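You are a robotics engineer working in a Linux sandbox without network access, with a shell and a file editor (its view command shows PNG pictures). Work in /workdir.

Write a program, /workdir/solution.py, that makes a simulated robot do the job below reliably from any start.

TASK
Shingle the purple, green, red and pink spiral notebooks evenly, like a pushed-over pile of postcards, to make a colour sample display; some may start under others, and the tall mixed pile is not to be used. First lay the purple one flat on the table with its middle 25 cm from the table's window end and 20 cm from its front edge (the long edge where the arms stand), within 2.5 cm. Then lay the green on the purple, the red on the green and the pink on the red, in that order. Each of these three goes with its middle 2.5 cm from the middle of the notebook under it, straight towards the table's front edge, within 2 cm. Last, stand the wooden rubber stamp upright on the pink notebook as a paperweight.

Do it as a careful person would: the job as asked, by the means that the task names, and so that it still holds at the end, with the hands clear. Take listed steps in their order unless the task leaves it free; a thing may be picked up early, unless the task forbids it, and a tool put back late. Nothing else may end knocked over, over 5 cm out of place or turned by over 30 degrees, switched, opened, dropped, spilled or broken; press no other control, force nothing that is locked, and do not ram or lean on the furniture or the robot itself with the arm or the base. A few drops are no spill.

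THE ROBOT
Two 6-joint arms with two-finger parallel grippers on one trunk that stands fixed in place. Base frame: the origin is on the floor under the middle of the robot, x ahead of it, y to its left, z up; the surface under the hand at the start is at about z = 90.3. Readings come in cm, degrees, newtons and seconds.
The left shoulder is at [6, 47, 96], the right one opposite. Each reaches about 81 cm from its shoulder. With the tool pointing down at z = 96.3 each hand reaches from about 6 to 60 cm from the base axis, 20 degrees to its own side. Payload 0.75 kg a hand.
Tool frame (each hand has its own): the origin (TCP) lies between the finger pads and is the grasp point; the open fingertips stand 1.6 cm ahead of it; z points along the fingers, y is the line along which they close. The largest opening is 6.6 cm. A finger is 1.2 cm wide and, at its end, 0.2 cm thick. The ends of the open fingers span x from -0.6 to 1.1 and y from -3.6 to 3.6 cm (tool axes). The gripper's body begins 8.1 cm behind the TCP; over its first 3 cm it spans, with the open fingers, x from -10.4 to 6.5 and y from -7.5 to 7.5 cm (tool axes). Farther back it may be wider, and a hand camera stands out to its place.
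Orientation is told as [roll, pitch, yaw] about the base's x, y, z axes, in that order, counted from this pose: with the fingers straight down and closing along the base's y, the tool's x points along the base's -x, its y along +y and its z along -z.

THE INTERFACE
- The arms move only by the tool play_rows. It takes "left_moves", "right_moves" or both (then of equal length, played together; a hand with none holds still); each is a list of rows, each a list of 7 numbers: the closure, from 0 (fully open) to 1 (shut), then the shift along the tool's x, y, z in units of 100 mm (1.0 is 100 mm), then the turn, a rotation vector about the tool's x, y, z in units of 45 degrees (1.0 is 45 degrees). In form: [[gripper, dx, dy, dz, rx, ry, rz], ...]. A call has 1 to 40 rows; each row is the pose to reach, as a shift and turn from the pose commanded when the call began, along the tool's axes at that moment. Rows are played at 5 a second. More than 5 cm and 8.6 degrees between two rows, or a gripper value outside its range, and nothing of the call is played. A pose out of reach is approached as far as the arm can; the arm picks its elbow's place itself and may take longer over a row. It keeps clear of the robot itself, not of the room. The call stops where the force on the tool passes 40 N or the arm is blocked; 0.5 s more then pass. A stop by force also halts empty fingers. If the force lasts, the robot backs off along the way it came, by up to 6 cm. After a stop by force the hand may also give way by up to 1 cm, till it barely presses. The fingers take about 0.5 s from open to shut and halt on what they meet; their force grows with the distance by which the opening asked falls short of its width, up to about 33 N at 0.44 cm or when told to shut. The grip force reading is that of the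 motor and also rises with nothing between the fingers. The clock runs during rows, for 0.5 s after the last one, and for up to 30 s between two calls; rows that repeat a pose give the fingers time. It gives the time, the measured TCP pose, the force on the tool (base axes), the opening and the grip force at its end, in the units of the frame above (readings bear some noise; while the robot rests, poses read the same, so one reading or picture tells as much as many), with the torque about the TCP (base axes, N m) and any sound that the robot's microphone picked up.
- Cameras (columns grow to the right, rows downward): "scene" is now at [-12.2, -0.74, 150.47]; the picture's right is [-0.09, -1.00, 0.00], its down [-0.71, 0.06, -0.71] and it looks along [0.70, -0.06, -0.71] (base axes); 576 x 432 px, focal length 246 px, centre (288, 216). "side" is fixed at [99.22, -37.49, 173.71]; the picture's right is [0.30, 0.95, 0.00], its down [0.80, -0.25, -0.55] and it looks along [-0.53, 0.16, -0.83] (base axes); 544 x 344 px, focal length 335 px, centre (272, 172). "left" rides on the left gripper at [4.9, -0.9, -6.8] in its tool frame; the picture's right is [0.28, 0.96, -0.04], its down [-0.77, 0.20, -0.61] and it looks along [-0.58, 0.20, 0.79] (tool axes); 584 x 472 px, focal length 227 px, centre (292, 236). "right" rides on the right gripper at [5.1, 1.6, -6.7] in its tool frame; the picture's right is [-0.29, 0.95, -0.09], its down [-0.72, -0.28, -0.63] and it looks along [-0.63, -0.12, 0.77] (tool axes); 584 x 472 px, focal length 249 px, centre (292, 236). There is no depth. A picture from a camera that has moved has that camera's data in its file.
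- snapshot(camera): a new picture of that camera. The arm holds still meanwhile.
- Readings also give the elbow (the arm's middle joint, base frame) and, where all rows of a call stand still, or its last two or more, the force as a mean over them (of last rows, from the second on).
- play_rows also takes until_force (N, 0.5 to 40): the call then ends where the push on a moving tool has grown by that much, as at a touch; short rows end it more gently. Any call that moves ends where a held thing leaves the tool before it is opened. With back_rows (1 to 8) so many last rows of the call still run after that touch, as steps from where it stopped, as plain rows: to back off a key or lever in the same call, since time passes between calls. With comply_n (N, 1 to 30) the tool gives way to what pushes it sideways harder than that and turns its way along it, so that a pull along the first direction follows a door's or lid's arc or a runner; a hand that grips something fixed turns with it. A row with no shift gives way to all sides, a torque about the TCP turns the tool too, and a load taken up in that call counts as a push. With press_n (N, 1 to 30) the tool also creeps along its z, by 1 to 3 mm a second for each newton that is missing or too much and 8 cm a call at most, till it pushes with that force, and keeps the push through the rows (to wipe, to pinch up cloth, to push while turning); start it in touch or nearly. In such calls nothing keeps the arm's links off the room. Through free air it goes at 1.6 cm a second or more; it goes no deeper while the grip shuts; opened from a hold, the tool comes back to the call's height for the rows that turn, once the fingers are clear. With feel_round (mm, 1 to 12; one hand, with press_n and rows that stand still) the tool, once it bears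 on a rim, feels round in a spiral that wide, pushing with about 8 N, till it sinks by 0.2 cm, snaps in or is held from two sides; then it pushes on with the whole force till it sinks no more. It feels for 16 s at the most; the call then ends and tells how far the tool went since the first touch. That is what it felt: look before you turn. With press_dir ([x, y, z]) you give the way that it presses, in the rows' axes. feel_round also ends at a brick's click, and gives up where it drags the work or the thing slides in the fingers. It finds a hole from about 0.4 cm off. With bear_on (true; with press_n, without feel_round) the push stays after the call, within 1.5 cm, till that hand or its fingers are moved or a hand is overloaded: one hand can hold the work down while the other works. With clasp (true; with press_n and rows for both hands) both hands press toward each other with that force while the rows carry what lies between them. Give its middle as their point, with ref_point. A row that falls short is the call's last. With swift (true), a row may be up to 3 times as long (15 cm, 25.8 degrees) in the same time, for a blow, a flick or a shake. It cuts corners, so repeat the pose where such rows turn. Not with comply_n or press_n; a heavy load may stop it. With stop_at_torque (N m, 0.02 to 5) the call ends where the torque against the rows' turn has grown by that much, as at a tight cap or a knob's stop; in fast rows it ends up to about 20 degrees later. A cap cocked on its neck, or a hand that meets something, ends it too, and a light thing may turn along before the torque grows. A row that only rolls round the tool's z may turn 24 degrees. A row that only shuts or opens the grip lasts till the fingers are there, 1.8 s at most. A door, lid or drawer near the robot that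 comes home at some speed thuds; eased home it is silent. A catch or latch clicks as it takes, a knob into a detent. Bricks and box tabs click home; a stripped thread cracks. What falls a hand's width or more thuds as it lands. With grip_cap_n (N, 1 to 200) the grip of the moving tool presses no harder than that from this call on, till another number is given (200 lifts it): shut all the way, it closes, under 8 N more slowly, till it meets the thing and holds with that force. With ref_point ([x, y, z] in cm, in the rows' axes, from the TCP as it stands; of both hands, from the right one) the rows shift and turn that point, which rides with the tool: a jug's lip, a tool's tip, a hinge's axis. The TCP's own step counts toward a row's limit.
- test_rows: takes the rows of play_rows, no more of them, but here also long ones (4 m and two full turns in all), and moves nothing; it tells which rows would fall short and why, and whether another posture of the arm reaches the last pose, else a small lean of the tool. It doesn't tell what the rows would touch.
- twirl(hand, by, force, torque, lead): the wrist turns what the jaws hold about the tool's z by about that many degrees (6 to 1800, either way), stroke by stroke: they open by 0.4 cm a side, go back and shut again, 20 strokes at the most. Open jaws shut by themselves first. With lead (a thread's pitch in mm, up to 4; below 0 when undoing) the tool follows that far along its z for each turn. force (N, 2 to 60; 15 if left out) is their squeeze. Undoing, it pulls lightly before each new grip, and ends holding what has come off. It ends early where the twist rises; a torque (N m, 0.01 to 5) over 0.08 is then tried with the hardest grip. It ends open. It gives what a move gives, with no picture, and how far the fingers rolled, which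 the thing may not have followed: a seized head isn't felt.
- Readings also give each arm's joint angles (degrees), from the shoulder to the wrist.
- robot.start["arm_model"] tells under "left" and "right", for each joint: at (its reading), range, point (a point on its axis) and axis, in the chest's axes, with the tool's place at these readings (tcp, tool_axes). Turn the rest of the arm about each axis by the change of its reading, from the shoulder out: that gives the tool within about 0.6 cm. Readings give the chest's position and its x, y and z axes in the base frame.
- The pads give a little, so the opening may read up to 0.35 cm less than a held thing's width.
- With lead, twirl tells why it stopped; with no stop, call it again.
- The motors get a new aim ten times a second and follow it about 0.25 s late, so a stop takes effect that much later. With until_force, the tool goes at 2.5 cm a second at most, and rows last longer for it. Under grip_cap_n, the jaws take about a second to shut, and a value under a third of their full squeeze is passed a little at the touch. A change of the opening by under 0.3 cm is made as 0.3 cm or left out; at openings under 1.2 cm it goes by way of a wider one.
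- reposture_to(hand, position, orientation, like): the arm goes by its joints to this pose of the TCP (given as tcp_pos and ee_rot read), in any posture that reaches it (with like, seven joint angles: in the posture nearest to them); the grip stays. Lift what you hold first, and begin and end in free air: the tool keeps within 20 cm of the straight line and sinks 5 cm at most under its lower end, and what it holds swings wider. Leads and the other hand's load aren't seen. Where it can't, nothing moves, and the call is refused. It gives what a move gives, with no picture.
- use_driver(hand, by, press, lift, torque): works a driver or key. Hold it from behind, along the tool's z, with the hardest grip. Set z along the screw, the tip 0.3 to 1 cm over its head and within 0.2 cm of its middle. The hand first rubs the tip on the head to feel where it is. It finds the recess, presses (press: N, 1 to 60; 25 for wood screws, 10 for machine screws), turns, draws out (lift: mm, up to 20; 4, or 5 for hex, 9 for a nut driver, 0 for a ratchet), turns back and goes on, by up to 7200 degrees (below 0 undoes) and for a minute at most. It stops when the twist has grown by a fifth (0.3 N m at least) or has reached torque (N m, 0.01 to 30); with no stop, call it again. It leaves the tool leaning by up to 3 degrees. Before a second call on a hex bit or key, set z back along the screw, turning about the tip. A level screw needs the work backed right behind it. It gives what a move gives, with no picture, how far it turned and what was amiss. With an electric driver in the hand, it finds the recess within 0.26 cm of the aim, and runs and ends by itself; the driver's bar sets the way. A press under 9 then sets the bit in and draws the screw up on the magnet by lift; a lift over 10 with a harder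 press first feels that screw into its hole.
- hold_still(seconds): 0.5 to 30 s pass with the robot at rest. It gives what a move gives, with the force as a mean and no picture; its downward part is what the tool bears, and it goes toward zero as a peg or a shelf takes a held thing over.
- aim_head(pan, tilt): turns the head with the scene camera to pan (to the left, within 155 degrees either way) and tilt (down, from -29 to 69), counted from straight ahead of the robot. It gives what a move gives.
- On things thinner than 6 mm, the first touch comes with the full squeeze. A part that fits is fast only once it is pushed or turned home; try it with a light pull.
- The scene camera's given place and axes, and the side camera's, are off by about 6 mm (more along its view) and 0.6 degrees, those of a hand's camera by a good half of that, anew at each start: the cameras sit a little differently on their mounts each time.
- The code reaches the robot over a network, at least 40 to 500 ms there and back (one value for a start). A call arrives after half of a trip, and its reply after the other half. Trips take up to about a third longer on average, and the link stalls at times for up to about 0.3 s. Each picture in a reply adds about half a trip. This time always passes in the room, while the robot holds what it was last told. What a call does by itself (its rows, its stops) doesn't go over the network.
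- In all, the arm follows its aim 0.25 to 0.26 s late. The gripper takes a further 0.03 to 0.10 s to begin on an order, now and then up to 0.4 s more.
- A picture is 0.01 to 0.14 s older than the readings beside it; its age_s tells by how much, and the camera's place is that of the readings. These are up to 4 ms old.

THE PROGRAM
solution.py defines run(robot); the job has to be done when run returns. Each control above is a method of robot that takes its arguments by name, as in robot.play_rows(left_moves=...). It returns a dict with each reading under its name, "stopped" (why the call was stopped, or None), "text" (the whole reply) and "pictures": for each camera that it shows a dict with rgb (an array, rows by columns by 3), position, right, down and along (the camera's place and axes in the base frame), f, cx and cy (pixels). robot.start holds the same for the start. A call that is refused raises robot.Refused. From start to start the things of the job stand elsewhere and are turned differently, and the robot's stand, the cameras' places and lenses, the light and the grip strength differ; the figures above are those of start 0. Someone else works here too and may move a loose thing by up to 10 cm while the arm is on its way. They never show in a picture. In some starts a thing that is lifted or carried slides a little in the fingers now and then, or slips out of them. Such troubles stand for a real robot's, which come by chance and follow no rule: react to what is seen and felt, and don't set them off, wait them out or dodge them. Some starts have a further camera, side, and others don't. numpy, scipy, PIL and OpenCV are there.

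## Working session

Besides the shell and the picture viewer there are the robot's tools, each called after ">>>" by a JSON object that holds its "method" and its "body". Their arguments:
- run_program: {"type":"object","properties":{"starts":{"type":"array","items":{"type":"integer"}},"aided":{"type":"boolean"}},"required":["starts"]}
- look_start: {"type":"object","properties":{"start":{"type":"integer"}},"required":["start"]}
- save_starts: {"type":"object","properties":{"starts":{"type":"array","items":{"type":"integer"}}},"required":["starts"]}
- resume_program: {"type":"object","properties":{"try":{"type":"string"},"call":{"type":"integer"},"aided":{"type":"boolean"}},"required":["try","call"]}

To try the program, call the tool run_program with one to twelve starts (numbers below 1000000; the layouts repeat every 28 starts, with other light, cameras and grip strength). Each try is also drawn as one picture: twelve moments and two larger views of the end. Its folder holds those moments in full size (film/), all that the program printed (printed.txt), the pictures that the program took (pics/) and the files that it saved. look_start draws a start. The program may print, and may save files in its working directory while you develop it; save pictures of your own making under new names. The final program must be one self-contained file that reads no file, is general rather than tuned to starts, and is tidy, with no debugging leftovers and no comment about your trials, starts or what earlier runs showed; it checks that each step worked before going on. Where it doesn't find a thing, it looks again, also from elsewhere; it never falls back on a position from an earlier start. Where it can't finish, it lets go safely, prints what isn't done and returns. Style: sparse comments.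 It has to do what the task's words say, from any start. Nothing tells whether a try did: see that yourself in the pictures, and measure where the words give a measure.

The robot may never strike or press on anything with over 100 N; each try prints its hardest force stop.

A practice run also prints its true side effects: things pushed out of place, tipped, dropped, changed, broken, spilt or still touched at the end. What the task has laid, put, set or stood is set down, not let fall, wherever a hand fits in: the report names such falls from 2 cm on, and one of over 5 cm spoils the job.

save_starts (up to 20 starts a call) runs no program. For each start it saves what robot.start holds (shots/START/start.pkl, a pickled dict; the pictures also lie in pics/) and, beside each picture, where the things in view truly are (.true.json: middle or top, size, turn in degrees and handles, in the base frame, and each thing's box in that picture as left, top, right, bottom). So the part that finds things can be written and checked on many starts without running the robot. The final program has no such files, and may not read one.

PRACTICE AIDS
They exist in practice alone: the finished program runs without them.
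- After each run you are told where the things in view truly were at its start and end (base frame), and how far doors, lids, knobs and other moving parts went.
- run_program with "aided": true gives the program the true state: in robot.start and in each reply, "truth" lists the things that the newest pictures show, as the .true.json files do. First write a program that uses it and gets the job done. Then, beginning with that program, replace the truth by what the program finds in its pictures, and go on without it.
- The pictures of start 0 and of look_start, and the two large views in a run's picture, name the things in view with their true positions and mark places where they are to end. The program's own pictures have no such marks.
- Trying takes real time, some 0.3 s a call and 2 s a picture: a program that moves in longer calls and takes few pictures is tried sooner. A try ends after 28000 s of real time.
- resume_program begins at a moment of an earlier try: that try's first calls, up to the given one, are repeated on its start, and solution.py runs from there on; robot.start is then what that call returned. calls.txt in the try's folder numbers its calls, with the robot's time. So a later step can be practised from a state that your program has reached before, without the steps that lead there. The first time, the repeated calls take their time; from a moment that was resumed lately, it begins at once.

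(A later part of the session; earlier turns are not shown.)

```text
truly, at the end (base frame, cm): spiral notebook middle [38.4, -2.3, 89.6], turned -80.0 degrees; packing table window end top [46.7, -1.5, 89.3], turned -86.0 degrees; spiral notebook middle [36.4, -2.7, 90.4], turned -80.0 degrees; spiral notebook middle [13.8, 6.8, 87.2], turned -126.0 degrees; spiral notebook middle [27.0, 13.4, 89.6], turned -83.0 degrees; rubber stamp middle [52.2, 2.5, 93.2], turned 131.0 degrees; tape end middle [33.6, -49.1, 99.8], its own corners [[29.1, -48.2, 98.1], [29.3, -50.6, 98.1], [37.9, -50.0, 101.8], [37.8, -47.6, 101.8]], 100% lying open; tape reel middle [38.9, -48.7, 96.6], turned to 0.1 degrees (shut 0.0, open 360.0); tape dispenser middle [36.9, -48.9, 93.9], turned -86.0 degrees; nipper handle middle [55.5, -36.3, 89.8], turned to -0.0 degrees (shut 0.0, open 16.0); wire nippers middle [55.7, -32.2, 89.8], turned -73.0 degrees; notebook cover middle [27.0, 13.2, 90.0], turned to -0.0 degrees (shut 0.0, open 185.0); notebook cover middle [60.1, -50.0, 94.0], turned to -0.0 degrees (shut 0.0, open 185.0); spiral notebook middle [60.1, -49.8, 93.6], turned -79.0 degrees; notebook cover middle [60.0, -50.5, 93.2], turned to -0.0 degrees (shut 0.0, open 185.0); spiral notebook middle [60.0, -50.6, 92.8], turned -79.0 degrees
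truly, parts that move: notebook cover turns from 0 (shut) to 185 (open) degrees: -0 at the start, -0 to -0 on the way, -0 at the end; notebook cover turns from 0 (shut) to 185 (open) degrees: -0 at the start, -0 to -0 on the way, -0 at the end; notebook cover turns from 0 (shut) to 185 (open) degrees: -0 at the start, -0 to -0 on the way, -0 at the end; notebook cover turns from 0 (shut) to 185 (open) degrees: -0 at the start, -0 to -0 on the way, -0 at the end; tape reel turns from 0 (shut) to 360 (open) degrees: 0.1 at the start, 0.1 to 0.1 on the way, 0.1 at the end; nipper handle turns from 0 (shut) to 16 (open) degrees: -0 at the start, -0 to -0 on the way, -0 at the end; notebook cover turns from 0 (shut) to 185 (open) degrees: -0 at the start, -0 to -0 on the way, -0 at the end; notebook cover turns from 0 (shut) to 185 (open) degrees: -0 at the start, -0 to -0 on the way, -0 at the end
Setback: the red notebook is not where it was
Setback: the red notebook is not where it was
Setback: the red notebook is not where it was
Setback: the red notebook is not where it was
Setback: the red notebook is not where it was
Setback: the red notebook is not where it was
Setback: the red notebook is not where it was
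Setback: the red notebook is not where it was
Setback: the red notebook is not where it was
Setback: the red notebook is not where it was
Not done: laying the red notebook, laying the pink notebook, standing the stamp on top.

start 554: the program ran to its end; ended at 340 s after 251 calls; force stops 0; side effects: none; picture: runs/048_start554/film.png
truly, at the start (base frame, cm): spiral notebook middle [35.7, -20.5, 91.6], turned -90.0 degrees; packing table window end top [51.6, -7.2, 90.5], turned -90.0 degrees; spiral notebook middle [37.2, -20.5, 90.8], turned -90.0 degrees; spiral notebook middle [35.5, 6.5, 91.6], turned -90.0 degrees; spiral notebook middle [37.0, 6.9, 90.8], turned -90.0 degrees; rubber stamp middle [63.7, -27.8, 94.4], turned -153.0 degrees; notebook cover middle [35.7, -20.3, 92.0], turned to -0.0 degrees (shut 0.0, open 185.0); notebook cover middle [37.2, -20.3, 91.2], turned to -0.0 degrees (shut 0.0, open 185.0); notebook cover middle [35.5, 6.7, 92.0], turned to -0.0 degrees (shut 0.0, open 185.0); notebook cover middle [37.0, 6.7, 91.2], turned to -0.0 degrees (shut 0.0, open 185.0); tape reel middle [40.6, -53.8, 97.8], turned to 0.1 degrees (shut 0.0, open 360.0); tape dispenser middle [38.6, -53.8, 95.1], turned -90.0 degrees; wire nippers middle [57.7, -44.9, 91.0], turned -64.0 degrees; nipper handle middle [58.2, -49.0, 91.0], turned to -0.0 degrees (shut 0.0, open 16.0); marker pen middle [75.5, -18.0, 91.4], turned -23.0 degrees; ink pad middle [71.2, 6.1, 91.3], turned -108.0 degrees
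truly, at the end (base frame, cm): spiral notebook middle [43.3, -7.4, 90.8], turned -87.0 degrees; packing table window end top [51.6, -7.2, 90.5], turned -90.0 degrees; spiral notebook middle [41.0, -7.2, 91.6], turned -90.0 degrees; spiral notebook middle [38.5, -7.4, 92.4], turned -89.0 degrees; spiral notebook middle [35.5, -7.1, 93.2], turned -89.0 degrees; rubber stamp middle [38.1, -7.7, 97.6], turned -122.0 degrees; tape end middle [35.3, -53.8, 101.0], its own corners [[30.9, -52.6, 99.3], [30.9, -55.0, 99.3], [39.6, -55.0, 103.0], [39.6, -52.6, 103.0]], 100% lying open; tape reel middle [40.6, -53.8, 97.8], turned to 0.1 degrees (shut 0.0, open 360.0); tape dispenser middle [38.6, -53.8, 95.1], turned -90.0 degrees; wire nippers middle [57.7, -44.9, 91.0], turned -64.0 degrees; nipper handle middle [58.2, -49.0, 91.0], turned to -0.0 degrees (shut 0.0, open 16.0); notebook cover middle [35.5, -7.2, 93.6], turned to -0.0 degrees (shut 0.0, open 185.0); notebook cover middle [38.5, -7.3, 92.8], turned to -0.0 degrees (shut 0.0, open 185.0); notebook cover middle [61.7, -56.5, 95.2], turned to -0.0 degrees (shut 0.0, open 185.0); notebook cover middle [41.0, -7.1, 92.0], turned to -0.0 degrees (shut 0.0, open 185.0); spiral notebook middle [61.6, -56.3, 94.8], turned -83.0 degrees
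truly, parts that move: notebook cover turns from 0 (shut) to 185 (open) degrees: -0 at the start, -0 to -0 on the way, -0 at the end; notebook cover turns from 0 (shut) to 185 (open) degrees: -0 at the start, -0 to -0 on the way, -0 at the end; notebook cover turns from 0 (shut) to 185 (open) degrees: -0 at the start, -0 to -0 on the way, -0 at the end; notebook cover turns from 0 (shut) to 185 (open) degrees: -0 at the start, -0 to -0 on the way, -0 at the end; tape reel turns from 0 (shut) to 360 (open) degrees: 0.1 at the start, 0.1 to 0.1 on the way, 0.1 at the end; nipper handle turns from 0 (shut) to 16 (open) degrees: -0 at the start, -0 to -0 on the way, -0 at the end; notebook cover turns from 0 (shut) to 185 (open) degrees: -0 at the start, -0 to -0 on the way, -0 at the end; notebook cover turns from 0 (shut) to 185 (open) degrees: -0 at the start, -0 to -0 on the way, -0 at the end
Done.

start 555: the program ran to its end; ended at 346 s after 241 calls; force stops 0; side effects: none; picture: runs/048_start555/film.png
truly, at the start (base frame, cm): spiral notebook middle [41.9, -29.0, 91.2], turned -90.0 degrees; packing table window end top [57.8, -15.7, 90.1], turned -90.0 degrees; spiral notebook middle [43.4, -29.0, 90.4], turned -90.0 degrees; spiral notebook middle [41.7, -2.0, 91.2], turned -90.0 degrees; spiral notebook middle [43.2, -1.6, 90.4], turned -90.0 degrees; rubber stamp middle [67.1, -24.8, 94.0], turned 138.0 degrees; notebook cover middle [41.7, -1.8, 91.6], turned to -0.0 degrees (shut 0.0, open 185.0); notebook cover middle [43.2, -1.8, 90.8], turned to -0.0 degrees (shut 0.0, open 185.0); notebook cover middle [41.9, -28.8, 91.6], turned to -0.0 degrees (shut 0.0, open 185.0); notebook cover middle [43.4, -28.8, 90.8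], turned to -0.0 degrees (shut 0.0, open 185.0); tape end middle [41.5, -62.2, 100.6], its own corners [[37.1, -61.1, 98.9], [37.1, -63.5, 98.9], [45.7, -63.4, 102.6], [45.7, -61.0, 102.6]], 100% lying open; tape reel middle [46.8, -62.2, 97.4], turned to 0.1 degrees (shut 0.0, open 360.0); tape dispenser middle [44.8, -62.2, 94.7], turned -90.0 degrees; wire nippers middle [62.0, -55.3, 90.6], turned -79.0 degrees
truly, at the end (base frame, cm): spiral notebook middle [50.2, -16.0, 90.4], turned -87.0 degrees; packing table window end top [57.8, -15.7, 90.1], turned -90.0 degrees; spiral notebook middle [48.1, -16.4, 91.2], turned -87.0 degrees; spiral notebook middle [45.7, -16.4, 92.0], turned -86.0 degrees; spiral notebook middle [43.1, -16.0, 92.8], turned -87.0 degrees; rubber stamp middle [45.0, -16.2, 97.2], turned 157.0 degrees; tape end middle [41.5, -62.2, 100.6], its own corners [[37.1, -61.1, 98.9], [37.1, -63.5, 98.9], [45.7, -63.4, 102.6], [45.7, -61.0, 102.6]], 100% lying open; tape reel middle [46.8, -62.2, 97.4], turned to 0.1 degrees (shut 0.0, open 360.0); tape dispenser middle [44.8, -62.2, 94.7], turned -90.0 degrees; notebook cover middle [43.2, -16.2, 93.2], turned to -0.0 degrees (shut 0.0, open 185.0); notebook cover middle [45.7, -16.2, 92.4], turned to -0.0 degrees (shut 0.0, open 185.0); notebook cover middle [48.1, -16.2, 91.6], turned to -0.0 degrees (shut 0.0, open 185.0); notebook cover middle [50.1, -15.9, 90.8], turned to -0.0 degrees (shut 0.0, open 185.0); wire nippers middle [62.0, -55.3, 90.6], turned -79.0 degrees; nipper handle middle [61.4, -59.4, 90.6], turned to -0.0 degrees (shut 0.0, open 16.0)
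truly, parts that move: notebook cover turns from 0 (shut) to 185 (open) degrees: -0 at the start, -0 to -0 on the way, -0 at the end; notebook cover turns from 0 (shut) to 185 (open) degrees: -0 at the start, -0 to -0 on the way, -0 at the end; notebook cover turns from 0 (shut) to 185 (open) degrees: -0 at the start, -0 to -0 on the way, -0 at the end; notebook cover turns from 0 (shut) to 185 (open) degrees: -0 at the start, -0 to -0 on the way, -0 at the end; tape reel turns from 0 (shut) to 360 (open) degrees: 0.1 at the start, 0.1 to 0.1 on the way, 0.1 at the end; nipper handle turns from 0 (shut) to 16 (open) degrees: -0 at the start, -0 to -0 on the way, -0 at the end; notebook cover turns from 0 (shut) to 185 (open) degrees: -0 at the start, -0 to -0 on the way, -0 at the end; notebook cover turns from 0 (shut) to 185 (open) degrees: -0 at the start, -0 to -0 on the way, -0 at the end
Done.
```

```bash
cd /workdir; ls runs | tail -15; ls runs/048_start553 runs/048_start553/pics | head -80; cat runs/048_start553/printed.txt | head -30
```

```text
047_start709
047_start710
047_start711
048_start544
048_start545
048_start546
048_start547
048_start548
048_start549
048_start550
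048_start551
048_start552
048_start553
048_start554
048_start555
runs/048_start553:
calls.txt
film
film.png
pics
printed.txt
solution.py

runs/048_start553/pics:
000_left.json
000_left.png
000_right.json
000_right.png
000_scene.json
000_scene.png
000_side.json
000_side.png
005_scene.json
005_scene.png
006_scene.json
006_scene.png
008_right.json
008_right.png
011_scene.json
011_scene.png
013_right.json
013_right.png
014_scene.json
014_scene.png
017_right.json
017_right.png
022_scene.json
022_scene.png
027_scene.json
027_scene.png
030_right.json
030_right.png
036_scene.json
036_scene.png
041_scene.json
041_scene.png
044_right.json
044_right.png
050_scene.json
050_scene.png
055_scene.json
055_scene.png
058_right.json
058_right.png
064_scene.json
064_scene.png
069_scene.json
069_scene.png
072_right.json
072_right.png
081_scene.json
081_scene.png
086_scene.json
086_scene.png
090_right.json
090_right.png
099_scene.json
099_scene.png
115_scene.json
115_scene.png
117_right.json
117_right.png
122_scene.json
122_scene.png
126_scene.json
126_scene.png
129_right.json
129_right.png
138_scene.json
138_scene.png
143_scene.json
143_scene.png
153_scene.json
153_scene.png
156_left.json
Setback: the red notebook is not where it was
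Setback: the red notebook is not where it was
Setback: the red notebook is not where it was
Setback: the red notebook is not where it was
Setback: the red notebook is not where it was
Setback: the red notebook is not where it was
Setback: the red notebook is not where it was
Setback: the red notebook is not where it was
Setback: the red notebook is not where it was
Setback: the red notebook is not where it was
Not done: laying the red notebook, laying the pink notebook, standing the stamp on top.
```

```bash
cd /workdir/dev; wc -l p1.py p2.py p3.py; cat p3.py
```

```text
  481 p1.py
  246 p2.py
  602 p3.py
 1329 total
from p2 import *  #DEV


@dataclass
class Pinch:
    """A grip this deep on a notebook's near end; twist and offset tell how the notebook sits in it."""
    arm: Arm
    depth: float
    twist: float = 0.0
    offset: tuple = (0.0, 0.0, 0.0)

    def pose(self, place, height, tilt, opening=0.0):
        """The notebook's near edge at this height above where it lies at this place."""
        edge = (place.near_edge - self.offset) * [1, 1, 0] + height * Z
        tip = edge + self.depth * tool_axes(tilt, place.skew)[:, 2]
        return self.arm.pinching(tip, tilt, place.skew - self.twist, opening)

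    def clearing(self, place, height, tilt, opening=0.0):
        """As pose, but with the far edge at this height."""
        return self.pose(place, height + LENGTH * np.sin(np.radians(tilt)), tilt, opening)

    def vantage(self, book, yaw):
        """Before the notebook, far enough aside for the camera to see all of it."""
        pose = Pose(book.top + turn(yaw * Z) @ [-11, 0, 8.3], tool_axes(25, yaw, 90 * self.arm.side))
        margin = self.arm.camera_at(pose).project(book.edges())[..., 1].min()
        return pose.shifted(np.clip((50 - margin) / 24, -1.0, 3.0) * pose.axes[:, 0])

    def take(self, book):
        arm, level = self.arm, book.top[2] - THICK
        under = self.pose(book, level - 1.0, 12, 5.0)
        arm.settle(under.shifted(-3 * book.ahead), within=0.5, pace=2.5)
        arm.settle(under, pace=1.0)
        state(arm, "under")  #DEV
        # The hand rises as the jaws shut, so that the upper finger never levers the notebook.
        arm.move(self.pose(book, level + 2.6, 12, 1.6), self.pose(book, level + 3.0, 12), pace=0.7, pause=1)
        state(arm, "shut")  #DEV
        if not 0.3 < arm.pose.opening < 1.1:
            self.put_back(book)
            raise Trouble(f"the pinch missed the {book.colour} notebook")

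    def put_back(self, place):
        """Let go of a notebook whose near end stands out over the front edge."""
        arm, level = self.arm, place.top[2] - THICK
        under = self.pose(place, level - 1.0, 12, 5.0)
        arm.settle(self.pose(place, level + 3.3, 12), pace=1.0, within=0.4)
        arm.settle(self.pose(place, level + 2.6, 12, 1.6), under, pace=0.5, within=0.4)
        arm.move(under.shifted(-5 * place.ahead), pace=1.0)

    def measure(self, view, book):
        pose = self.arm.pose
        along, lever = pose.axes[:, 2], LENGTH / 2 - self.depth
        yaw, slope = np.degrees([np.arctan2(along[1], along[0]), -np.arcsin(along[2])])
        held = book.squared_at(pose.tip + lever * along + THICK / 2 * Z)
        found = track_book(view, replace(held, slope=slope))
        seen(view, found or held, "held" if found else "held LOST")  #DEV
        if found: note("resid", self.arm.name, found.top - held.top, found.skew - yaw)  #DEV
        if found:
            self.twist = found.skew - yaw if abs(found.skew - yaw) > 3 else 0.0
            self.offset = tuple(0.7 * (found.top - held.top - lever * np.sin(np.radians(self.twist)) * Y))
            if self.twist: note("TWIST", self.twist)  #DEV

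    def hover(self, place):
        goal = self.clearing(place, place.top[2] - THICK + 1.7, 25)
        self.arm.creep(replace(self.arm.pose, opening=0.0), goal, pace=3.2)

    def let_down(self, place):
        """Rest the far edge first, then lower the near edge on the opening lower finger."""
        arm, level = self.arm, place.top[2] - THICK
        self.hover(place)
        arm.settle(self.clearing(place, level + 0.6, 25), pace=1.0, within=0.3)
        state(arm, "down")  #DEV
        if not arm.holding:
            raise Trouble(f"the {place.colour} notebook slipped")
        lowered = self.pose(place, max(level - 0.3, 0.8 + 0.7 * self.depth), 45, OPEN)
        arm.move(self.clearing(place, level + 0.3, 25, 1.6), lowered, pace=0.35)
        arm.move(lowered.shifted(-(self.depth + 1.5) * X), pace=0.5)
        arm.move(lowered.shifted(-6 * X + 4 * Z))


@dataclass
class KnobGrip:
    """A grip on the stamp's knob with the fingers tilted this much."""
    arm: Arm
    tilt: float

    def pose(self, foot, opening=0.0):
        return self.arm.pointing(foot + KNOB_HEIGHT * Z, self.tilt, opening, [0.1, 0, -0.5])

    def take(self, foot):
        """Close in on the stamp by the hand's camera and grip it; returns where it stands."""
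        arm, floor = self.arm, foot[2]
        for standoff, leeway in (7.0, 4.0), (0.0, 1.8):
            pose = self.pose(foot, OPEN)
            arm.settle(pose.shifted(-standoff * pose.axes[:, 2]), within=0.4, pace=2.0)
            view = arm.look()
            found = find_stamp(view, floor, square(foot, leeway + 1), doubt=0.4)
            note("stamp", found, find_stamp.score, *find_stamp.info[:2])  #DEV
            draw(view, find_stamp.info[2])  #DEV
            if found is None or norm(found - foot) > leeway:
                raise Lost("the stamp is not where it was")
            foot = found
        arm.settle(self.pose(foot, OPEN), within=0.25)
        arm.move(self.pose(foot), pace=0.5, pause=1)
        state(arm, "stamp shut")  #DEV
        if not arm.holding:
            arm.let_go()
            raise Trouble("the grip missed the stamp")
        return foot

    def hover(self, foot, height):
        """Lift the stamp to this height and bring it over this place."""
        arm, pose = self.arm, self.pose(foot + (height - foot[2]) * Z)
        rise = pose.position[2] - arm.pose.position[2]
        arm.settle(arm.pose.shifted(rise * Z, opening=0.0), pace=1.5, within=0.4)
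        arm.move(pose, pace=1.5)

    def stand(self, foot):
        arm = self.arm
        arm.settle(self.pose(foot + 1.5 * Z), pace=1.5, within=0.3)
        arm.press(self.pose(foot + 0.7 * Z), pace=0.4, pause=8)
        state(arm, "stamp down")  #DEV
        note("  dz", arm.pose.position - self.pose(foot).position)  #DEV
        if abs(arm.pose.position[2] - self.pose(foot).position[2]) > 1.3:
            raise Trouble("the stamp found no footing")
        arm.let_go()


def check_unmoved(view, book):
    seen(view, book, "unmoved" if lies_there(view, book) else "unmoved LOST")  #DEV
    if not lies_there(view, book):
        found = find_book(view, book.colour, book.top[2])
        if found and norm(found.top - book.top) > 1.2:
            raise Lost(f"the {book.colour} notebook has moved")


def lane_to(goal):
    return [goal, goal.shifted((BRINK - goal.top[0]) * X)]


def trail(book, stops):
    return [replace(book, top=top) for top in np.linspace([book.top, *stops[:-1]], stops, 12).reshape(-1, 3)]


def clearance(book, tops, obstacles):
    """The least gap to the obstacles, up to 2 cm, with the notebook at each of these points."""
    gaps = [replace(book, top=tops).gap_to(other) for other in obstacles]
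    return np.min([*gaps, np.full(tops.shape[:-1], 2.0)], axis=0)


def free_places(book, obstacles, stretch=FRONT):
    """The points along this stretch of the front edge where the notebook has room."""
    tops = np.array([[book.brink, y, book.top[2]] for y in stretch])
    gaps = clearance(book, tops, obstacles)
    return tops[gaps >= min(1.5, gaps.max())]


def route(book, obstacles, places):
    """The stops on the best way to one of these places: straight there, or round one corner."""
    def cost(start, end):
        squeeze = np.maximum(1.5 - clearance(book, np.linspace(start, end, 16), obstacles), 0)
        return np.linalg.norm(end - start, axis=-1) * np.mean(1 + 20 * squeeze ** 2, axis=0)

    corners, ends = grid((book.brink, 37.0, -56.0, -6.0), book.top[2], 1.5).reshape(-1, 1, 3), places[::5]
    direct, roundabout = cost(book.top, places), cost(book.top, corners) + cost(corners, ends)
    if direct.min() < 1.1 * roundabout.min() + 3:
        return [peak(places, -direct)]
    return [peak(corners, -roundabout.min(axis=1)), peak(ends, -roundabout.min(axis=0))]


def way_off(book, obstacles):
    """The shortest move along or across the notebook that gets it clear and keeps it on the table."""
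    moves = np.r_[-18:-1:0.5, 1:18:0.5][:, None, None] * book.axes.T[:2]
    ends = book.top + moves
    safe = (ends[..., 0] > min(book.top[0] - 0.5, 3)) & (ends[..., 1] < max(book.top[1] + 0.5, -7))
    bother = np.linalg.norm(moves, axis=2) + 0.3 * moves[..., 0] + np.maximum(7 - ends[..., 0], 0)
    score = 5 * clearance(book, ends, obstacles) - bother
    return peak(moves[safe], score[safe])


class Job:
    def __init__(self, robot):
        self.robot = robot
        self.room = Room()
        self.arms = [Arm(robot, name, self.room) for name in ("left", "right")]
        self.carrier = None
        self.overview = None
        self.levelled = False
        self.beneath = {}
        self.laid = []
        self.nudges = 0
        self.partings = 0
        self.missed = []
        self.stamp_home = None
        self.done = False

    def head_picture(self):
        return self.robot.snapshot(camera="scene")["pictures"]["scene"]

    def look(self, picture=None):
        picture = picture or self.head_picture()
        return View(picture["rgb"], Camera.of(picture).within(*self.room.table), self.room.drift)

    def arm_for(self, *places):
        return min(self.arms, key=lambda arm: max(norm(place - arm.shoulder) for place in places))

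    def arm_behind(self, *books):
        return self.arm_for(*(book.wrist_place for book in books))

    def within_reach(self, book, goal):
        """The stretch of the front edge where an arm can straighten the notebook or take it to the goal."""
        limit = max(56.0, norm(goal.wrist_place - self.arm_behind(goal).shoulder))
        arms = [arm for arm in self.arms if book.askew or norm(goal.wrist_place - arm.shoulder) <= limit]
        spans = np.array([abs(FRONT - arm.shoulder[1]) for arm in arms])
        shortest, longest = (24, 46) if book.askew else (14, 56)
        return FRONT[((spans > shortest) & (spans < longest)).any(axis=0)]

    def survey(self):
        for pan, tilt in (0, 48), (12, 42), (-12, 54):
            self.robot.aim_head(pan=pan, tilt=tilt)
            picture = self.head_picture()
            table = find_table(picture, ROUGH_HEIGHT)
            if table:
                break
        else:
            raise Trouble("the table's corner is not to be seen")
        self.overview, self.room.table = picture, table
        view = self.look(picture)
        book = self.locate(view, "red") or self.locate(view, "pink")
        if book:
            self.room.drift = view.drift_by(book)
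        note("table", table[0], turn_of(table[1]), "drift", self.room.drift)  #DEV

    def level(self, books):
        """Take the table's height from a close look at a notebook that lies clear of the others."""
        book = max(books, key=lambda book: clearance(book, book.top, set(books) - {book}))
        arm = self.arm_for(book.top)
        error = arm.sight(book, arm.overlooking(book.top, arm.steepest(65, book.top)))
        self.room.table = find_table(self.overview, ROUGH_HEIGHT - error[2] - SAG) or self.room.table
        note("table", self.room.table[0], turn_of(self.room.table[1]))  #DEV
        self.levelled = True

    def approach(self, arm, book, vantage, flat=True):
        """Align the arm by a notebook that lies flat; a large error may also mean that this was moved."""
        if not flat:
            return arm.settle(vantage, within=0.7)
        error = arm.sight(book, vantage)
        if norm(error[:3]) > 1.3:
            check_unmoved(self.look(), book)
            arm.correct(error)
            error = arm.sight(book, vantage)
        arm.correct(error)

    def face(self, pinch, book, yaw):
        """Align the arm for a pinch; its camera is first calibrated with the table behind the fingers."""
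        arm = pinch.arm
        if arm.true_mount is None:
            self.approach(arm, book, arm.overlooking(book.top, arm.steepest(65, book.top)))
        self.approach(arm, book, pinch.vantage(book, yaw))

    def views(self, first):
        """This view, then a fresh one, then one from either hand."""
        yield first
        yield self.look()
        for arm in self.arms:
            bearing = arm.bearing(FIRST_PLACE)
            arm.move(Pose(arm.shoulder + turn(bearing * Z) @ [28, 0, 18], tool_axes(85, bearing)))
            view = arm.look()
            arm.park()
            yield view

    def search(self, first, name, find):
        for view in self.views(first):
            found = find(view)
            if found is not None:
                return found
            note("SEARCH LOST", name)  #DEV
        raise Trouble(f"the {name} is not to be seen")

    def pile_under(self, colour):
        lower = self.beneath.get(colour)
        return [lower, *self.pile_under(lower)] if lower else []

    def locate(self, view, colour):
        return find_book(view, colour, THICK * (1 + len(self.pile_under(colour))))

    def take_stock(self, view):
        """The notebooks that show; one of these no longer counts as laid until it is checked."""
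        showing = {colour: book for colour in ORDER if (book := self.locate(view, colour))}
        if not self.levelled:
            self.beneath = guess_piles(view, showing)
            note("beneath", self.beneath)  #DEV
        self.beneath = {upper: lower for upper, lower in self.beneath.items() if lower not in showing}
        self.laid = list(takewhile(lambda book: book.colour not in showing, self.laid))
        half_hidden = {}
        for colour, book in showing.items():
            book = refit(view, book, THICK * (1 + len(self.pile_under(colour))))
            lower = self.beneath.get(colour)
            if lower:
                patch, width = bare_patch(view, lower, book, showing.values())
                untidy = width > (4.5 if patch[0] > book.top[0] + 5 else 2.2) or self.missed.count(colour) > 1
                if not self.still_laid(lower, book, width, showing) and untidy:
                    half_hidden[lower] = replace(book, colour=lower, top=patch)
                    book = refit(view, book, THICK)
            showing[colour] = book
            if ORDER.index(colour) <= len(self.laid) + 1: seen(view, book, "locate")  #DEV
        return showing | half_hidden

    def still_laid(self, colour, upper, width, showing):
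        """Check a covered notebook of the display by the width that shows of it."""
        if not self.laid or self.laid[-1].colour != colour:
            return False
        offset = abs(self.laid[-1].top - upper.top - THICK * X)
        expected = min(offset[:2].max(), 2 * COVER[2])
        note("strip", colour, width, expected)  #DEV
        buried = sum(book.gap_to(self.laid[-1]) < -1 for book in showing.values()) > 1
        if buried or abs(max(width, 1.7) - max(expected, 1.7)) < 1.8:
            return True
        self.laid.pop()
        return False

    @property
    def next_place(self):
        """One step on; steps that came out long must not add up, or the pile tips."""
        if not self.laid:
            return FIRST_PLACE
        place = self.laid[-1].top + SHINGLE_STEP
        place[0] = max(place[0], self.laid[0].top[0] + len(self.laid) * SHINGLE_STEP[0])
        return place

    @property
    def overshoot(self):
        """How far the next notebook will slide on as it is let down, judging by the first."""
        return 0.1 + (0.8 * (self.laid[0].top - FIRST_PLACE)[0] / len(self.laid) if self.laid else 0.0)

    @property
    def leaning_gap(self):
        """A notebook this near another may lean on it, unless parting them was tried in vain."""
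        return TOUCHING if self.partings < 2 else -0.3

    def advance(self):
        """Look at the table and do the next thing that is needed."""
        for arm in self.arms:
            arm.park()
        if self.overview is None:
            self.survey()
        view = self.look()
        if len(self.laid) == len(ORDER) and self.stamp_stands(view):
            self.done = True
            return
        loose = self.take_stock(view)
        if loose and not self.levelled:
            return self.level(list(loose.values()))
        for colour in ORDER[len(self.laid):]:
            topmost = next((upper for upper in loose if colour in self.pile_under(upper)), colour)
            book = loose.pop(topmost, None) or self.search(
                view, f"{colour} notebook", lambda view: self.locate(view, colour))
            others = list(loose.values())
            goal = book.squared_at(self.next_place)
            if topmost != colour:
                aside = route(book, [], free_places(book, others + lane_to(book) + lane_to(goal)))[-1]
                return self.fetch(view, book, book.squared_at([BRINK + 1, aside[1], THICK]), others)
            miss = goal.top - book.top
            if abs(miss[2]) > THICK / 2 or norm(miss) > 4 or book.askew or self.nudges > 4:
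                return self.fetch(view, book, goal, others)
            too_long, too_far = (0.35, 1.15) if self.nudges < 2 else (0.6, 1.5)
            note("miss", book.colour, miss, book.skew)  #DEV
            juts_out = bool(self.laid) and miss[0] > too_long
            if (juts_out or norm(miss) > too_far) and clearance(book, book.top, others) > 0:
                return self.adjust(book, goal, juts_out)
            self.laid.append(book)
        self.move_stamp(self.search(view, "upright stamp", self.locate_stamp), self.stamp_place, self.laid[-1])

    def fetch(self, view, book, goal, others):
        """Take the notebook one step nearer to being laid at the goal."""
        foot = self.locate_stamp(view)
        if self.stamp_home is None:
            self.stamp_home = foot
        elif foot is not None and norm(foot - self.stamp_home) > 4:
            if min(place.beyond_rim(foot) for place in (book, goal, *self.laid)) < 2:
                return self.move_stamp(foot, self.stamp_home, book)
        fixed = self.laid if foot is None else [*self.laid, Book("wood", foot, 0.0, False)]
        gap = clearance(book, book.top, others + self.laid)
        stretch = self.within_reach(book, goal)
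        at_edge = gap > 0 and book.top[0] < book.brink + 0.9 and abs(stretch - book.top[1]).min() < 1.5
        stops = route(book, fixed, free_places(book, fixed, stretch))
        reserved = lane_to(goal) + (trail(book, stops) if gap > self.leaning_gap and not at_edge else [])
        for other in others:
            if other.colour not in self.beneath.values() and min(map(other.gap_to, reserved)) < TOUCHING:
                obstacles = [thing for thing in (book, *others, *fixed) if thing is not other]
                stops = route(other, obstacles, free_places(other, obstacles + reserved))
                return self.bring(view, other, stops[0], obstacles)
        if not at_edge:
            return self.bring(view, book, stops[0], others + fixed)
        if book.askew:
            return self.straighten(book)
        self.carry(book, goal)

    def bring(self, view, book, stop, obstacles):
        """Slide the notebook towards this point, once it is clear of the others."""
        others = [thing for thing in obstacles if thing.colour in ORDER]
        supports = [other for other in others if book.gap_to(other) < self.leaning_gap]
        self.partings = self.partings + 1 if supports else 0
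        if supports:
            return self.part(view, book, max(supports, key=lambda other: other.top[2]), obstacles)
        arm, spot, way = self.arm_for(book.top, stop, FIRST_PLACE), book.top + 2 * X, stop - book.top
        if arm.steepest(65, spot, spot + way) < 50:
            way *= min(1.0, 10 / norm(way))
        if arm.steepest(65, spot) < 50:
            # At full stretch the hand's camera would touch down before the fingers.
            spot = book.spot_near(arm.shoulder, 2.5)
        if book.top[2] > 1.5 * THICK:
            # Go in short strokes while it is not sure that the lower notebook comes along.
            patch, width = bare_patch(view, self.beneath[book.colour], book, others)
            note("patch", patch, width)  #DEV
            if width > 2.0:
                spot = patch
            else:
                way /= int(norm(way) / (4.2 - max(width, 1.0))) + 1
        self.slide(arm, book, spot, way)

    def slide(self, arm, book, spot, way, flat=True):
        """Press on this spot and draw the notebook along."""
        note("slide", book.colour, spot, way)  #DEV
        tilt = arm.steepest(65, spot, spot + way)
        self.approach(arm, book, arm.overlooking(book.top, tilt), flat)
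        touch = arm.pointing(spot + 0.5 * Z, tilt)
        arm.touch_down(touch, pause=8 if flat else 25)
        view = self.look()
        found = track_book(view, book)
        seen(view, found or book, "track" if found else "track LOST")  #DEV
        if flat and found is None and not lies_there(view, book):
            raise Lost(f"the {book.colour} notebook is not under the fingers")
        arm.drag(touch.shifted(book.top + way - (found or book).top))

    def part(self, view, book, support, obstacles):
        """Get a notebook off one that it may lean on: push its high part and draw its low end by turns."""
        arm = self.carrier or self.arm_for(book.top, FIRST_PLACE)
        book = refit(view, book, THICK + support.top[2] / 2)
        way = way_off(book, obstacles)
        self.missed.clear()
        note("PART", bool(self.partings % 2), book.top, book.skew, way)  #DEV
        if self.partings % 2:
            direction = way / norm(way)
            high_part = book.top if book.colour in self.beneath else support.top
            spot = book.spot_near(high_part - 20 * direction, 1.5) - 2.5 * direction
            spot[2] = support.top[2] + 0.5
            self.push(arm, book, spot, direction, norm(way) + 1, flat=False)
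        else:
            spot = view.camera.behind(book.spot_near(2 * book.top - support.top, 2.5), 2 * THICK)
            spot[0] = max(spot[0], 2.0)
            self.slide(arm, book, spot, way, flat=False)

    def straighten(self, book):
        """Pinch a notebook that lies askew by its near corner and swing it round its middle."""
        depth, yaw = 1.4, np.clip(book.skew / 2, -22, 22)
        ahead = turn(yaw * Z) @ X
        # The pinch is led by where a notebook would lie that is square to the fingers.
        offset = book.spot_near(book.top - 9 * ahead, depth) + (LENGTH / 2 - depth) * ahead - book.top
        before = replace(book, top=book.top + offset, heading=yaw)
        after = replace(book, top=[BRINK + 0.3, *book.top[1:]] + turn(-2 * yaw * Z) @ offset, heading=-yaw)
        arm = self.arm_behind(before, after)
        pinch = Pinch(arm, depth)
        self.face(pinch, book, yaw)
        height = max(len(self.laid), 2) * THICK + 1.0
        with self.lifted(pinch, before, height):
            arm.move(pinch.clearing(after, height, 12), pace=1.0)
        state(arm, "SWUNG")  #DEV
        pinch.put_back(after)

    @contextmanager
    def lifted(self, pinch, book, height):
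        """Hold the notebook up, and put it back if anything goes wrong."""
        self.missed.append(book.colour)
        pinch.take(book)
        self.missed, self.nudges, self.partings = [], 0, 0
        raised = pinch.clearing(book.shifted(X), height, 10)
        try:
            pinch.arm.settle(raised, within=0.6, pace=1.5)
            yield
        except Trouble:
            if pinch.arm.holding:
                pinch.arm.move(raised, pace=1.5)
                pinch.put_back(book)
            raise

    def carry(self, book, goal):
        arm = self.carrier = self.arm_behind(book, goal)
        pinch = Pinch(arm, 1.25 if book.top[2] > 1.5 * THICK else 1.8)
        lower = self.laid[-1] if goal.top[2] > 1.5 * THICK else None
        height = max(goal.top[2], book.top[2], 2 * THICK) + 1.0
        in_front = pinch.clearing(lane_to(goal)[1].shifted(X), height, 10)
        self.face(pinch, book, book.skew)
        with self.lifted(pinch, book, height):
            arm.move(in_front, pace=1.5)
            state(arm, "carried")  #DEV
            view = self.look()
            self.beneath.pop(book.colour, None)
            pinch.measure(view, book)
            if lower:
                check_unmoved(view, lower)
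                pinch.hover(goal.shifted(-3 * X))
                if not end_shows(self.look(), lower):
                    note("END LOST")  #DEV
                    arm.move(in_front, pace=1.5)
                    check_unmoved(self.look(), lower)
                self.beneath[book.colour] = lower.colour
            pinch.let_down(goal.shifted(-self.overshoot * X))

    def adjust(self, book, goal, juts_out):
        """Move a notebook that lies nearly right the rest of the way."""
        self.nudges += 1
        arm, miss = self.carrier or self.arm_for(book.top), goal.top - book.top
        if not self.laid:
            return self.slide(arm, book, book.top, miss)
        way = np.sign(miss) * (X if juts_out or abs(miss[0]) > abs(miss[1]) else Y)
        spot = book.top - way * [LENGTH / 2, WIDTH / 2, 0] - 0.5 * Z
        if juts_out:
            # Its near edge may have tipped onto the table.
            spot[2] = 0.6
        self.push(arm, book, spot, way, way @ miss + 0.15 * self.nudges, flat=miss[0] < 1.35)

    def push(self, arm, book, spot, way, distance, flat=True):
        """Push the notebook at this spot of its edge."""
        # Leaning fingers that draw towards the shoulder meet the edge before their tips do.
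        lead = 1.3 if way @ (book.top - arm.shoulder) < 0 else 0.2
        tilt = arm.steepest(65, spot + 3 * Z - (lead + 2.5) * way, spot + distance * way)
        self.approach(arm, book, arm.overlooking(book.top, tilt), flat)
        start, end = (arm.pointing(spot + (along - lead) * way, tilt) for along in (-1.5, distance))
        above = start.shifted(1.2 * Z - way)
        arm.settle(above.shifted(2 * Z), above, within=0.4, pace=2.5)
        arm.creep(above, start)
        arm.creep(start, end)
        state(arm, "NUDGED")  #DEV
        note("  aim", end.tip)  #DEV
        arm.creep(end, end.shifted(2 * Z - 1.5 * way))

    @property
    def stamp_place(self):
        """On the top notebook, but also above the bottom one so that the pile cannot tip."""
        bottom, top = self.laid[0].top, self.laid[-1].top
        return top + np.clip(bottom[0] - 4.8 - top[0], 1.0, 3.0) * X

    def locate_stamp(self, view):
        """The stamp's foot, on the display or on the table."""
        foot = find_stamp(view)
        for book in reversed(self.laid):
            if foot is not None and book.beyond_rim(view.camera.behind(foot, book.top[2])) < -0.5:
                return find_stamp(view, book.top[2], square(book.top, 9))
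        return foot

    def stamp_stands(self, view):
        top = self.laid[-1]
        foot, found = self.locate_stamp(view), track_book(view, top)
        note("stands?", foot, self.stamp_place, find_stamp.score, found and found.top - top.top, track_book.share)  #DEV
        if foot is None or found is None:
            return False
        return norm(foot - self.stamp_place) < 2 and norm(found.top - top.top) < 1.2

    def move_stamp(self, foot, goal, landmark):
        note("stamp", foot, find_stamp.score, *find_stamp.info[:2])  #DEV
        arm = self.arm_for(foot, goal)
        height = len(self.laid) * THICK + 1.8
        knobs = [place + (height - place[2] + KNOB_HEIGHT) * Z for place in (foot, goal)]
        grip = KnobGrip(arm, arm.steepest(50, *knobs))
        with suppress(Lost):
            self.approach(arm, landmark, arm.overlooking(landmark.top, grip.tilt))
        foot = grip.take(foot)
        try:
            grip.hover(goal, height)
            check_unmoved(self.look(), landmark)
            grip.stand(goal)
        except Trouble:
            if arm.holding:
                grip.hover(foot, height)
                grip.stand(foot)
            raise

    def left_undone(self):
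        return [f"laying the {colour} notebook" for colour in ORDER[len(self.laid):]] + ["standing the stamp on top"]


def run(robot):
    robot = Spy(robot)  #DEV
    job = Job(robot)
    setbacks = 0
    for _ in range(MOST_STEPS):
        try:
            job.advance()
        except (Trouble, robot.Refused) as trouble:
            print(f"Setback: {trouble}")
            note("TROUBLE", str(trouble))  #DEV
            setbacks += 1
            for arm in job.arms:
                with suppress(Trouble, robot.Refused):
                    arm.withdraw()
        if job.done or setbacks > MOST_SETBACKS:
            break
    for arm in job.arms:
        with suppress(Trouble, robot.Refused):
            arm.withdraw()
    print("Done." if job.done else f"Not done: {', '.join(job.left_undone())}.")
    robot.save()  #DEV
```

```bash
cd /workdir/dev; cat p2.py
```

```text
from p1 import *  #DEV


def tool_axes(tilt, yaw, roll=0.0):
    """Fingers tilted below the horizon; the jaws close sideways at roll 0, up and down at 90."""
    return turn(yaw * Z) @ turn((tilt - 90) * Y) @ DOWN @ turn(roll * Z)


@dataclass(frozen=True, eq=False)
class Pose:
    position: np.ndarray
    axes: np.ndarray
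    opening: float = OPEN

    @property
    def tip(self):
        return self.position + self.axes @ FINGERTIP

    def shifted(self, by, **changes):
        return replace(self, position=self.position + by, **changes)

    def steps_to(self, goal, pace):
        shift, swing = goal.position - self.position, turn_of(goal.axes @ self.axes.T)
        spread = goal.opening - self.opening
        count = int(max(norm(shift) / pace, norm(swing) / 8.0, abs(spread) / 2 / pace)) + 1
        return [Pose(self.position + s * shift, turn(s * swing) @ self.axes, self.opening + s * spread)
                for s in np.arange(1, count + 1) / count]

    def row_to(self, goal):
        shift = self.axes.T @ (goal.position - self.position)
        closure = np.clip(1 - goal.opening / OPEN, 0, 1)
        return np.r_[closure, shift / 10, turn_of(self.axes.T @ goal.axes) / 45].tolist()


class Bias:
    """Kalman estimate of how an arm misreads its pose: joint offsets, a shift and a turn."""

    def __init__(self, model):
        self.model = model
        self.errors = np.zeros(13)
        self.doubt = np.diag(np.repeat([2.0, 0.5], [7, 6]) ** 2)

    def influence(self, angles):
        """How each error shifts and turns the tool at these joint angles, in the base frame."""
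        points, axes = np.array([*self.model["point"], self.model["tcp"]]), np.array(self.model["axis"])
        for joint, change in enumerate(np.subtract(angles, self.model["at"])):
            swing = turn(change * axes[joint]).T
            points[joint:] = points[joint] + (points[joint:] - points[joint]) @ swing
            axes[joint:] = axes[joint:] @ swing
        shifts = np.radians(np.cross(axes, points[-1] - points[:-1]))
        return np.hstack([np.vstack([shifts.T, axes.T]), np.eye(6)])

    def at(self, angles):
        shift, swing = np.split(self.influence(angles) @ self.errors, 2)
        return shift, turn(swing)

    def update(self, angles, surprise):
        influence = self.influence(angles)
        self.doubt += np.diag(np.repeat([0.0, 0.18], [7, 6]) ** 2)
        noise = np.diag(np.repeat([0.05, 0.2], 3) ** 2)
        gain = self.doubt @ influence.T @ np.linalg.inv(influence @ self.doubt @ influence.T + noise)
        self.errors += gain @ surprise
        self.doubt -= gain @ influence @ self.doubt


@dataclass
class Room:
    """What is known of the room: the table frame's origin and axes, and the drift of the hues."""
    table: tuple = (ROUGH_HEIGHT * Z, np.eye(3))
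    drift: float = 0.0


class Arm:
    """An arm that is moved by true poses in the table frame."""

    def __init__(self, robot, name, room):
        self.robot, self.name, self.room = robot, name, room
        self.side = 1 if name == "left" else -1
        self.reply = robot.start
        self.model = robot.start["arm_model"][name]
        self.bias = Bias(self.model)
        self.aim = replace(self.reading, opening=OPEN)
        self.mount = Camera.of(robot.start["pictures"][name]).within(self.aim.position, self.aim.axes)
        self.true_mount = None

    @property
    def angles(self):
        return self.reply[f"{self.name}_joint angles"]

    @property
    def reading(self):
        position, angles, opening = (self.reply[f"{self.name}_{key}"] for key in ("tcp_pos", "ee_rot", "opening"))
        axes = Rotation.from_euler("xyz", angles, degrees=True).as_matrix() @ DOWN
        return Pose(np.array(position, float), axes, opening)

    @property
    def pose(self):
        (origin, axes), (shift, swing), reading = self.room.table, self.bias.at(self.angles), self.reading
        return Pose(axes.T @ (reading.position + shift - origin), axes.T @ swing @ reading.axes, reading.opening)

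    @property
    def shoulder(self):
        origin, axes = self.room.table
        return axes.T @ (np.add(self.robot.start["chest position"], self.model["point"][1]) - origin)

    @property
    def rest(self):
        return Pose(self.shoulder + [22.0, -5.0 * self.side, 16.0], tool_axes(80, 0.0))

    @property
    def parked(self):
        return norm(self.pose.position - self.rest.position) < 5

    @property
    def holding(self):
        return self.aim.opening < 0.1 and self.reading.opening > 0.3

    def as_read(self, pose):
        (origin, axes), (shift, swing) = self.room.table, self.bias.at(self.angles)
        return Pose(origin + axes @ pose.position - shift, swing.T @ axes @ pose.axes, pose.opening)

    def stretch(self, pose):
        return norm(pose.position - WRIST * pose.axes[:, 2] - self.shoulder)

    def bearing(self, point):
        x, y, _ = point - self.shoulder
        return np.degrees(np.arctan2(y, x))

    def pointing(self, place, tilt, opening=0.0, point=FINGERTIP):
        """This point of the tool at this place, with the fingers leaning away from the shoulder."""
        axes = tool_axes(tilt, self.bearing(place))
        return Pose(place - axes @ point, axes, opening)

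    def overlooking(self, place, tilt):
        return self.pointing(place, max(tilt, 45), OPEN, 16 * Z)

    def steepest(self, tilt, *places):
        while tilt > 30 and max(self.stretch(self.pointing(place, tilt)) for place in places) > 57.5:
            tilt -= 5
        return tilt

    def pinching(self, tip, tilt, yaw, opening):
        """One finger above the other, the lower one's tip at this place."""
        axes = tool_axes(tilt, yaw, 90 * self.side)
        half_gap = self.side * max(opening, THICK) / 2 * Y
        return Pose(tip + axes @ (half_gap - FINGERTIP), axes, opening)

    def move(self, *poses, pace=4.0, pause=0, **options):
        path = [self.aim]
        for pose in poses:
            path += path[-1].steps_to(self.as_read(pose), pace)
        path = path[1:] + path[-1:] * pause
        while path:
            part, path = path[:40], path[40:]
            rows = [self.aim.row_to(pose) for pose in part]
            self.reply = self.robot.play_rows(**{f"{self.name}_moves": rows}, **options)
            self.aim = part[-1]
            if self.reply["stopped"] or "out of reach" in self.reply["text"]:
                self.resync()
                raise Trouble(f"the {self.name} arm stopped: {self.reply['stopped'] or 'out of reach'}")

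    def resync(self):
        self.aim = replace(self.reading, opening=self.aim.opening)

    def settle(self, *poses, within=0.2, **options):
        """Move, then take out what the soft joints leave short of the last pose."""
        self.move(*poses, **options)
        goal = poses[-1]
        for _ in range(4):
            self.resync()
            if norm(goal.tip - self.pose.tip) < within and norm(turn_of(goal.axes @ self.pose.axes.T)) < 7 * within:
                break
            self.move(goal)
        if norm(goal.tip - self.pose.tip) > within + 1:
            raise Trouble(f"the {self.name} arm falls short")

    def creep(self, start, goal, pace=0.5):
        """Follow a line closely: each short step takes out what the last one left."""
        for pose in start.steps_to(goal, pace):
            self.resync()
            self.move(pose, pace=1.5)

    def press(self, *poses, **options):
        down = self.aim.axes.T @ -Z
        self.move(*poses, press_n=3, press_dir=down.tolist(), **options)

    def touch_down(self, pose, pause):
        """Feel down from this pose until the fingertips press lightly."""
        self.settle(pose.shifted(0.5 * Z), within=0.4, pace=2.5)
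        self.press(pose, pause=pause)
        state(self, "pressed")  #DEV

    def drag(self, pose):
        self.press(pose, pace=1.0)
        state(self, "dragged")  #DEV
        self.move(pose.shifted(3.5 * Z), pace=1.0)
        self.resync()

    def camera_at(self, pose):
        return (self.true_mount or self.mount).carried(pose.position, pose.axes)

    def look(self):
        picture = self.robot.snapshot(camera=self.name)["pictures"][self.name]
        view = View(picture["rgb"], self.camera_at(self.pose), self.room.drift)
        if self.true_mount is None and self.reading.opening > OPEN - 0.2:
            self.true_mount = mount_by_fingers(view, self.mount)
            note("mount", self.name, *mount_by_fingers.info)  #DEV
            view.camera = self.camera_at(self.pose)
        return view

    def sight(self, book, vantage):
        """The error of the arm's pose, by a look at a notebook whose place is known."""
        self.settle(vantage, within=0.7)
        view = self.look()
        error = error_by_book(view, self.pose, book)
        note("align", self.name, book.colour, *error_by_book.info[:2], "drift", view.drift - self.room.drift)  #DEV
        draw(view, error_by_book.info[3].project(error_by_book.info[2]))  #DEV
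        if error is None or norm(error[:3]) > 4.5:
            raise Lost(f"the {book.colour} notebook is not where it was")
        return error

    def correct(self, error):
        self.bias.update(self.angles, (error.reshape(2, 3) @ self.room.table[1].T).ravel())
        note("  bias", self.bias.at(self.angles)[0], turn_of(self.bias.at(self.angles)[1]), self.angles)  #DEV

    def park(self):
        if not self.parked:
            pose = replace(self.pose, opening=self.aim.opening)
            way = turn(self.bearing(pose.position) * Z) @ [-0.6, 0, 1] if self.stretch(pose) > 45 else Z
            self.move(pose.shifted(max(0.0, 16 - pose.position[2]) * way), self.rest, pace=4.8)

    def let_go(self):
        self.resync()
        pose = replace(self.pose, opening=OPEN)
        self.move(pose, pace=0.6)
        self.move(pose.shifted(-6 * pose.axes[:, 2]), pace=1.5)

    def withdraw(self):
        """Set down whatever is still held and back away."""
        if self.holding:
            self.press(replace(self.pose, opening=0.0), pause=20)
            self.let_go()
        elif not self.parked:
            pose = replace(self.pose, opening=self.aim.opening)
            self.move(pose.shifted(6 * (Z if pose.opening < 0.1 else -pose.axes[:, 2])), pace=1.5)
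        self.park()
```

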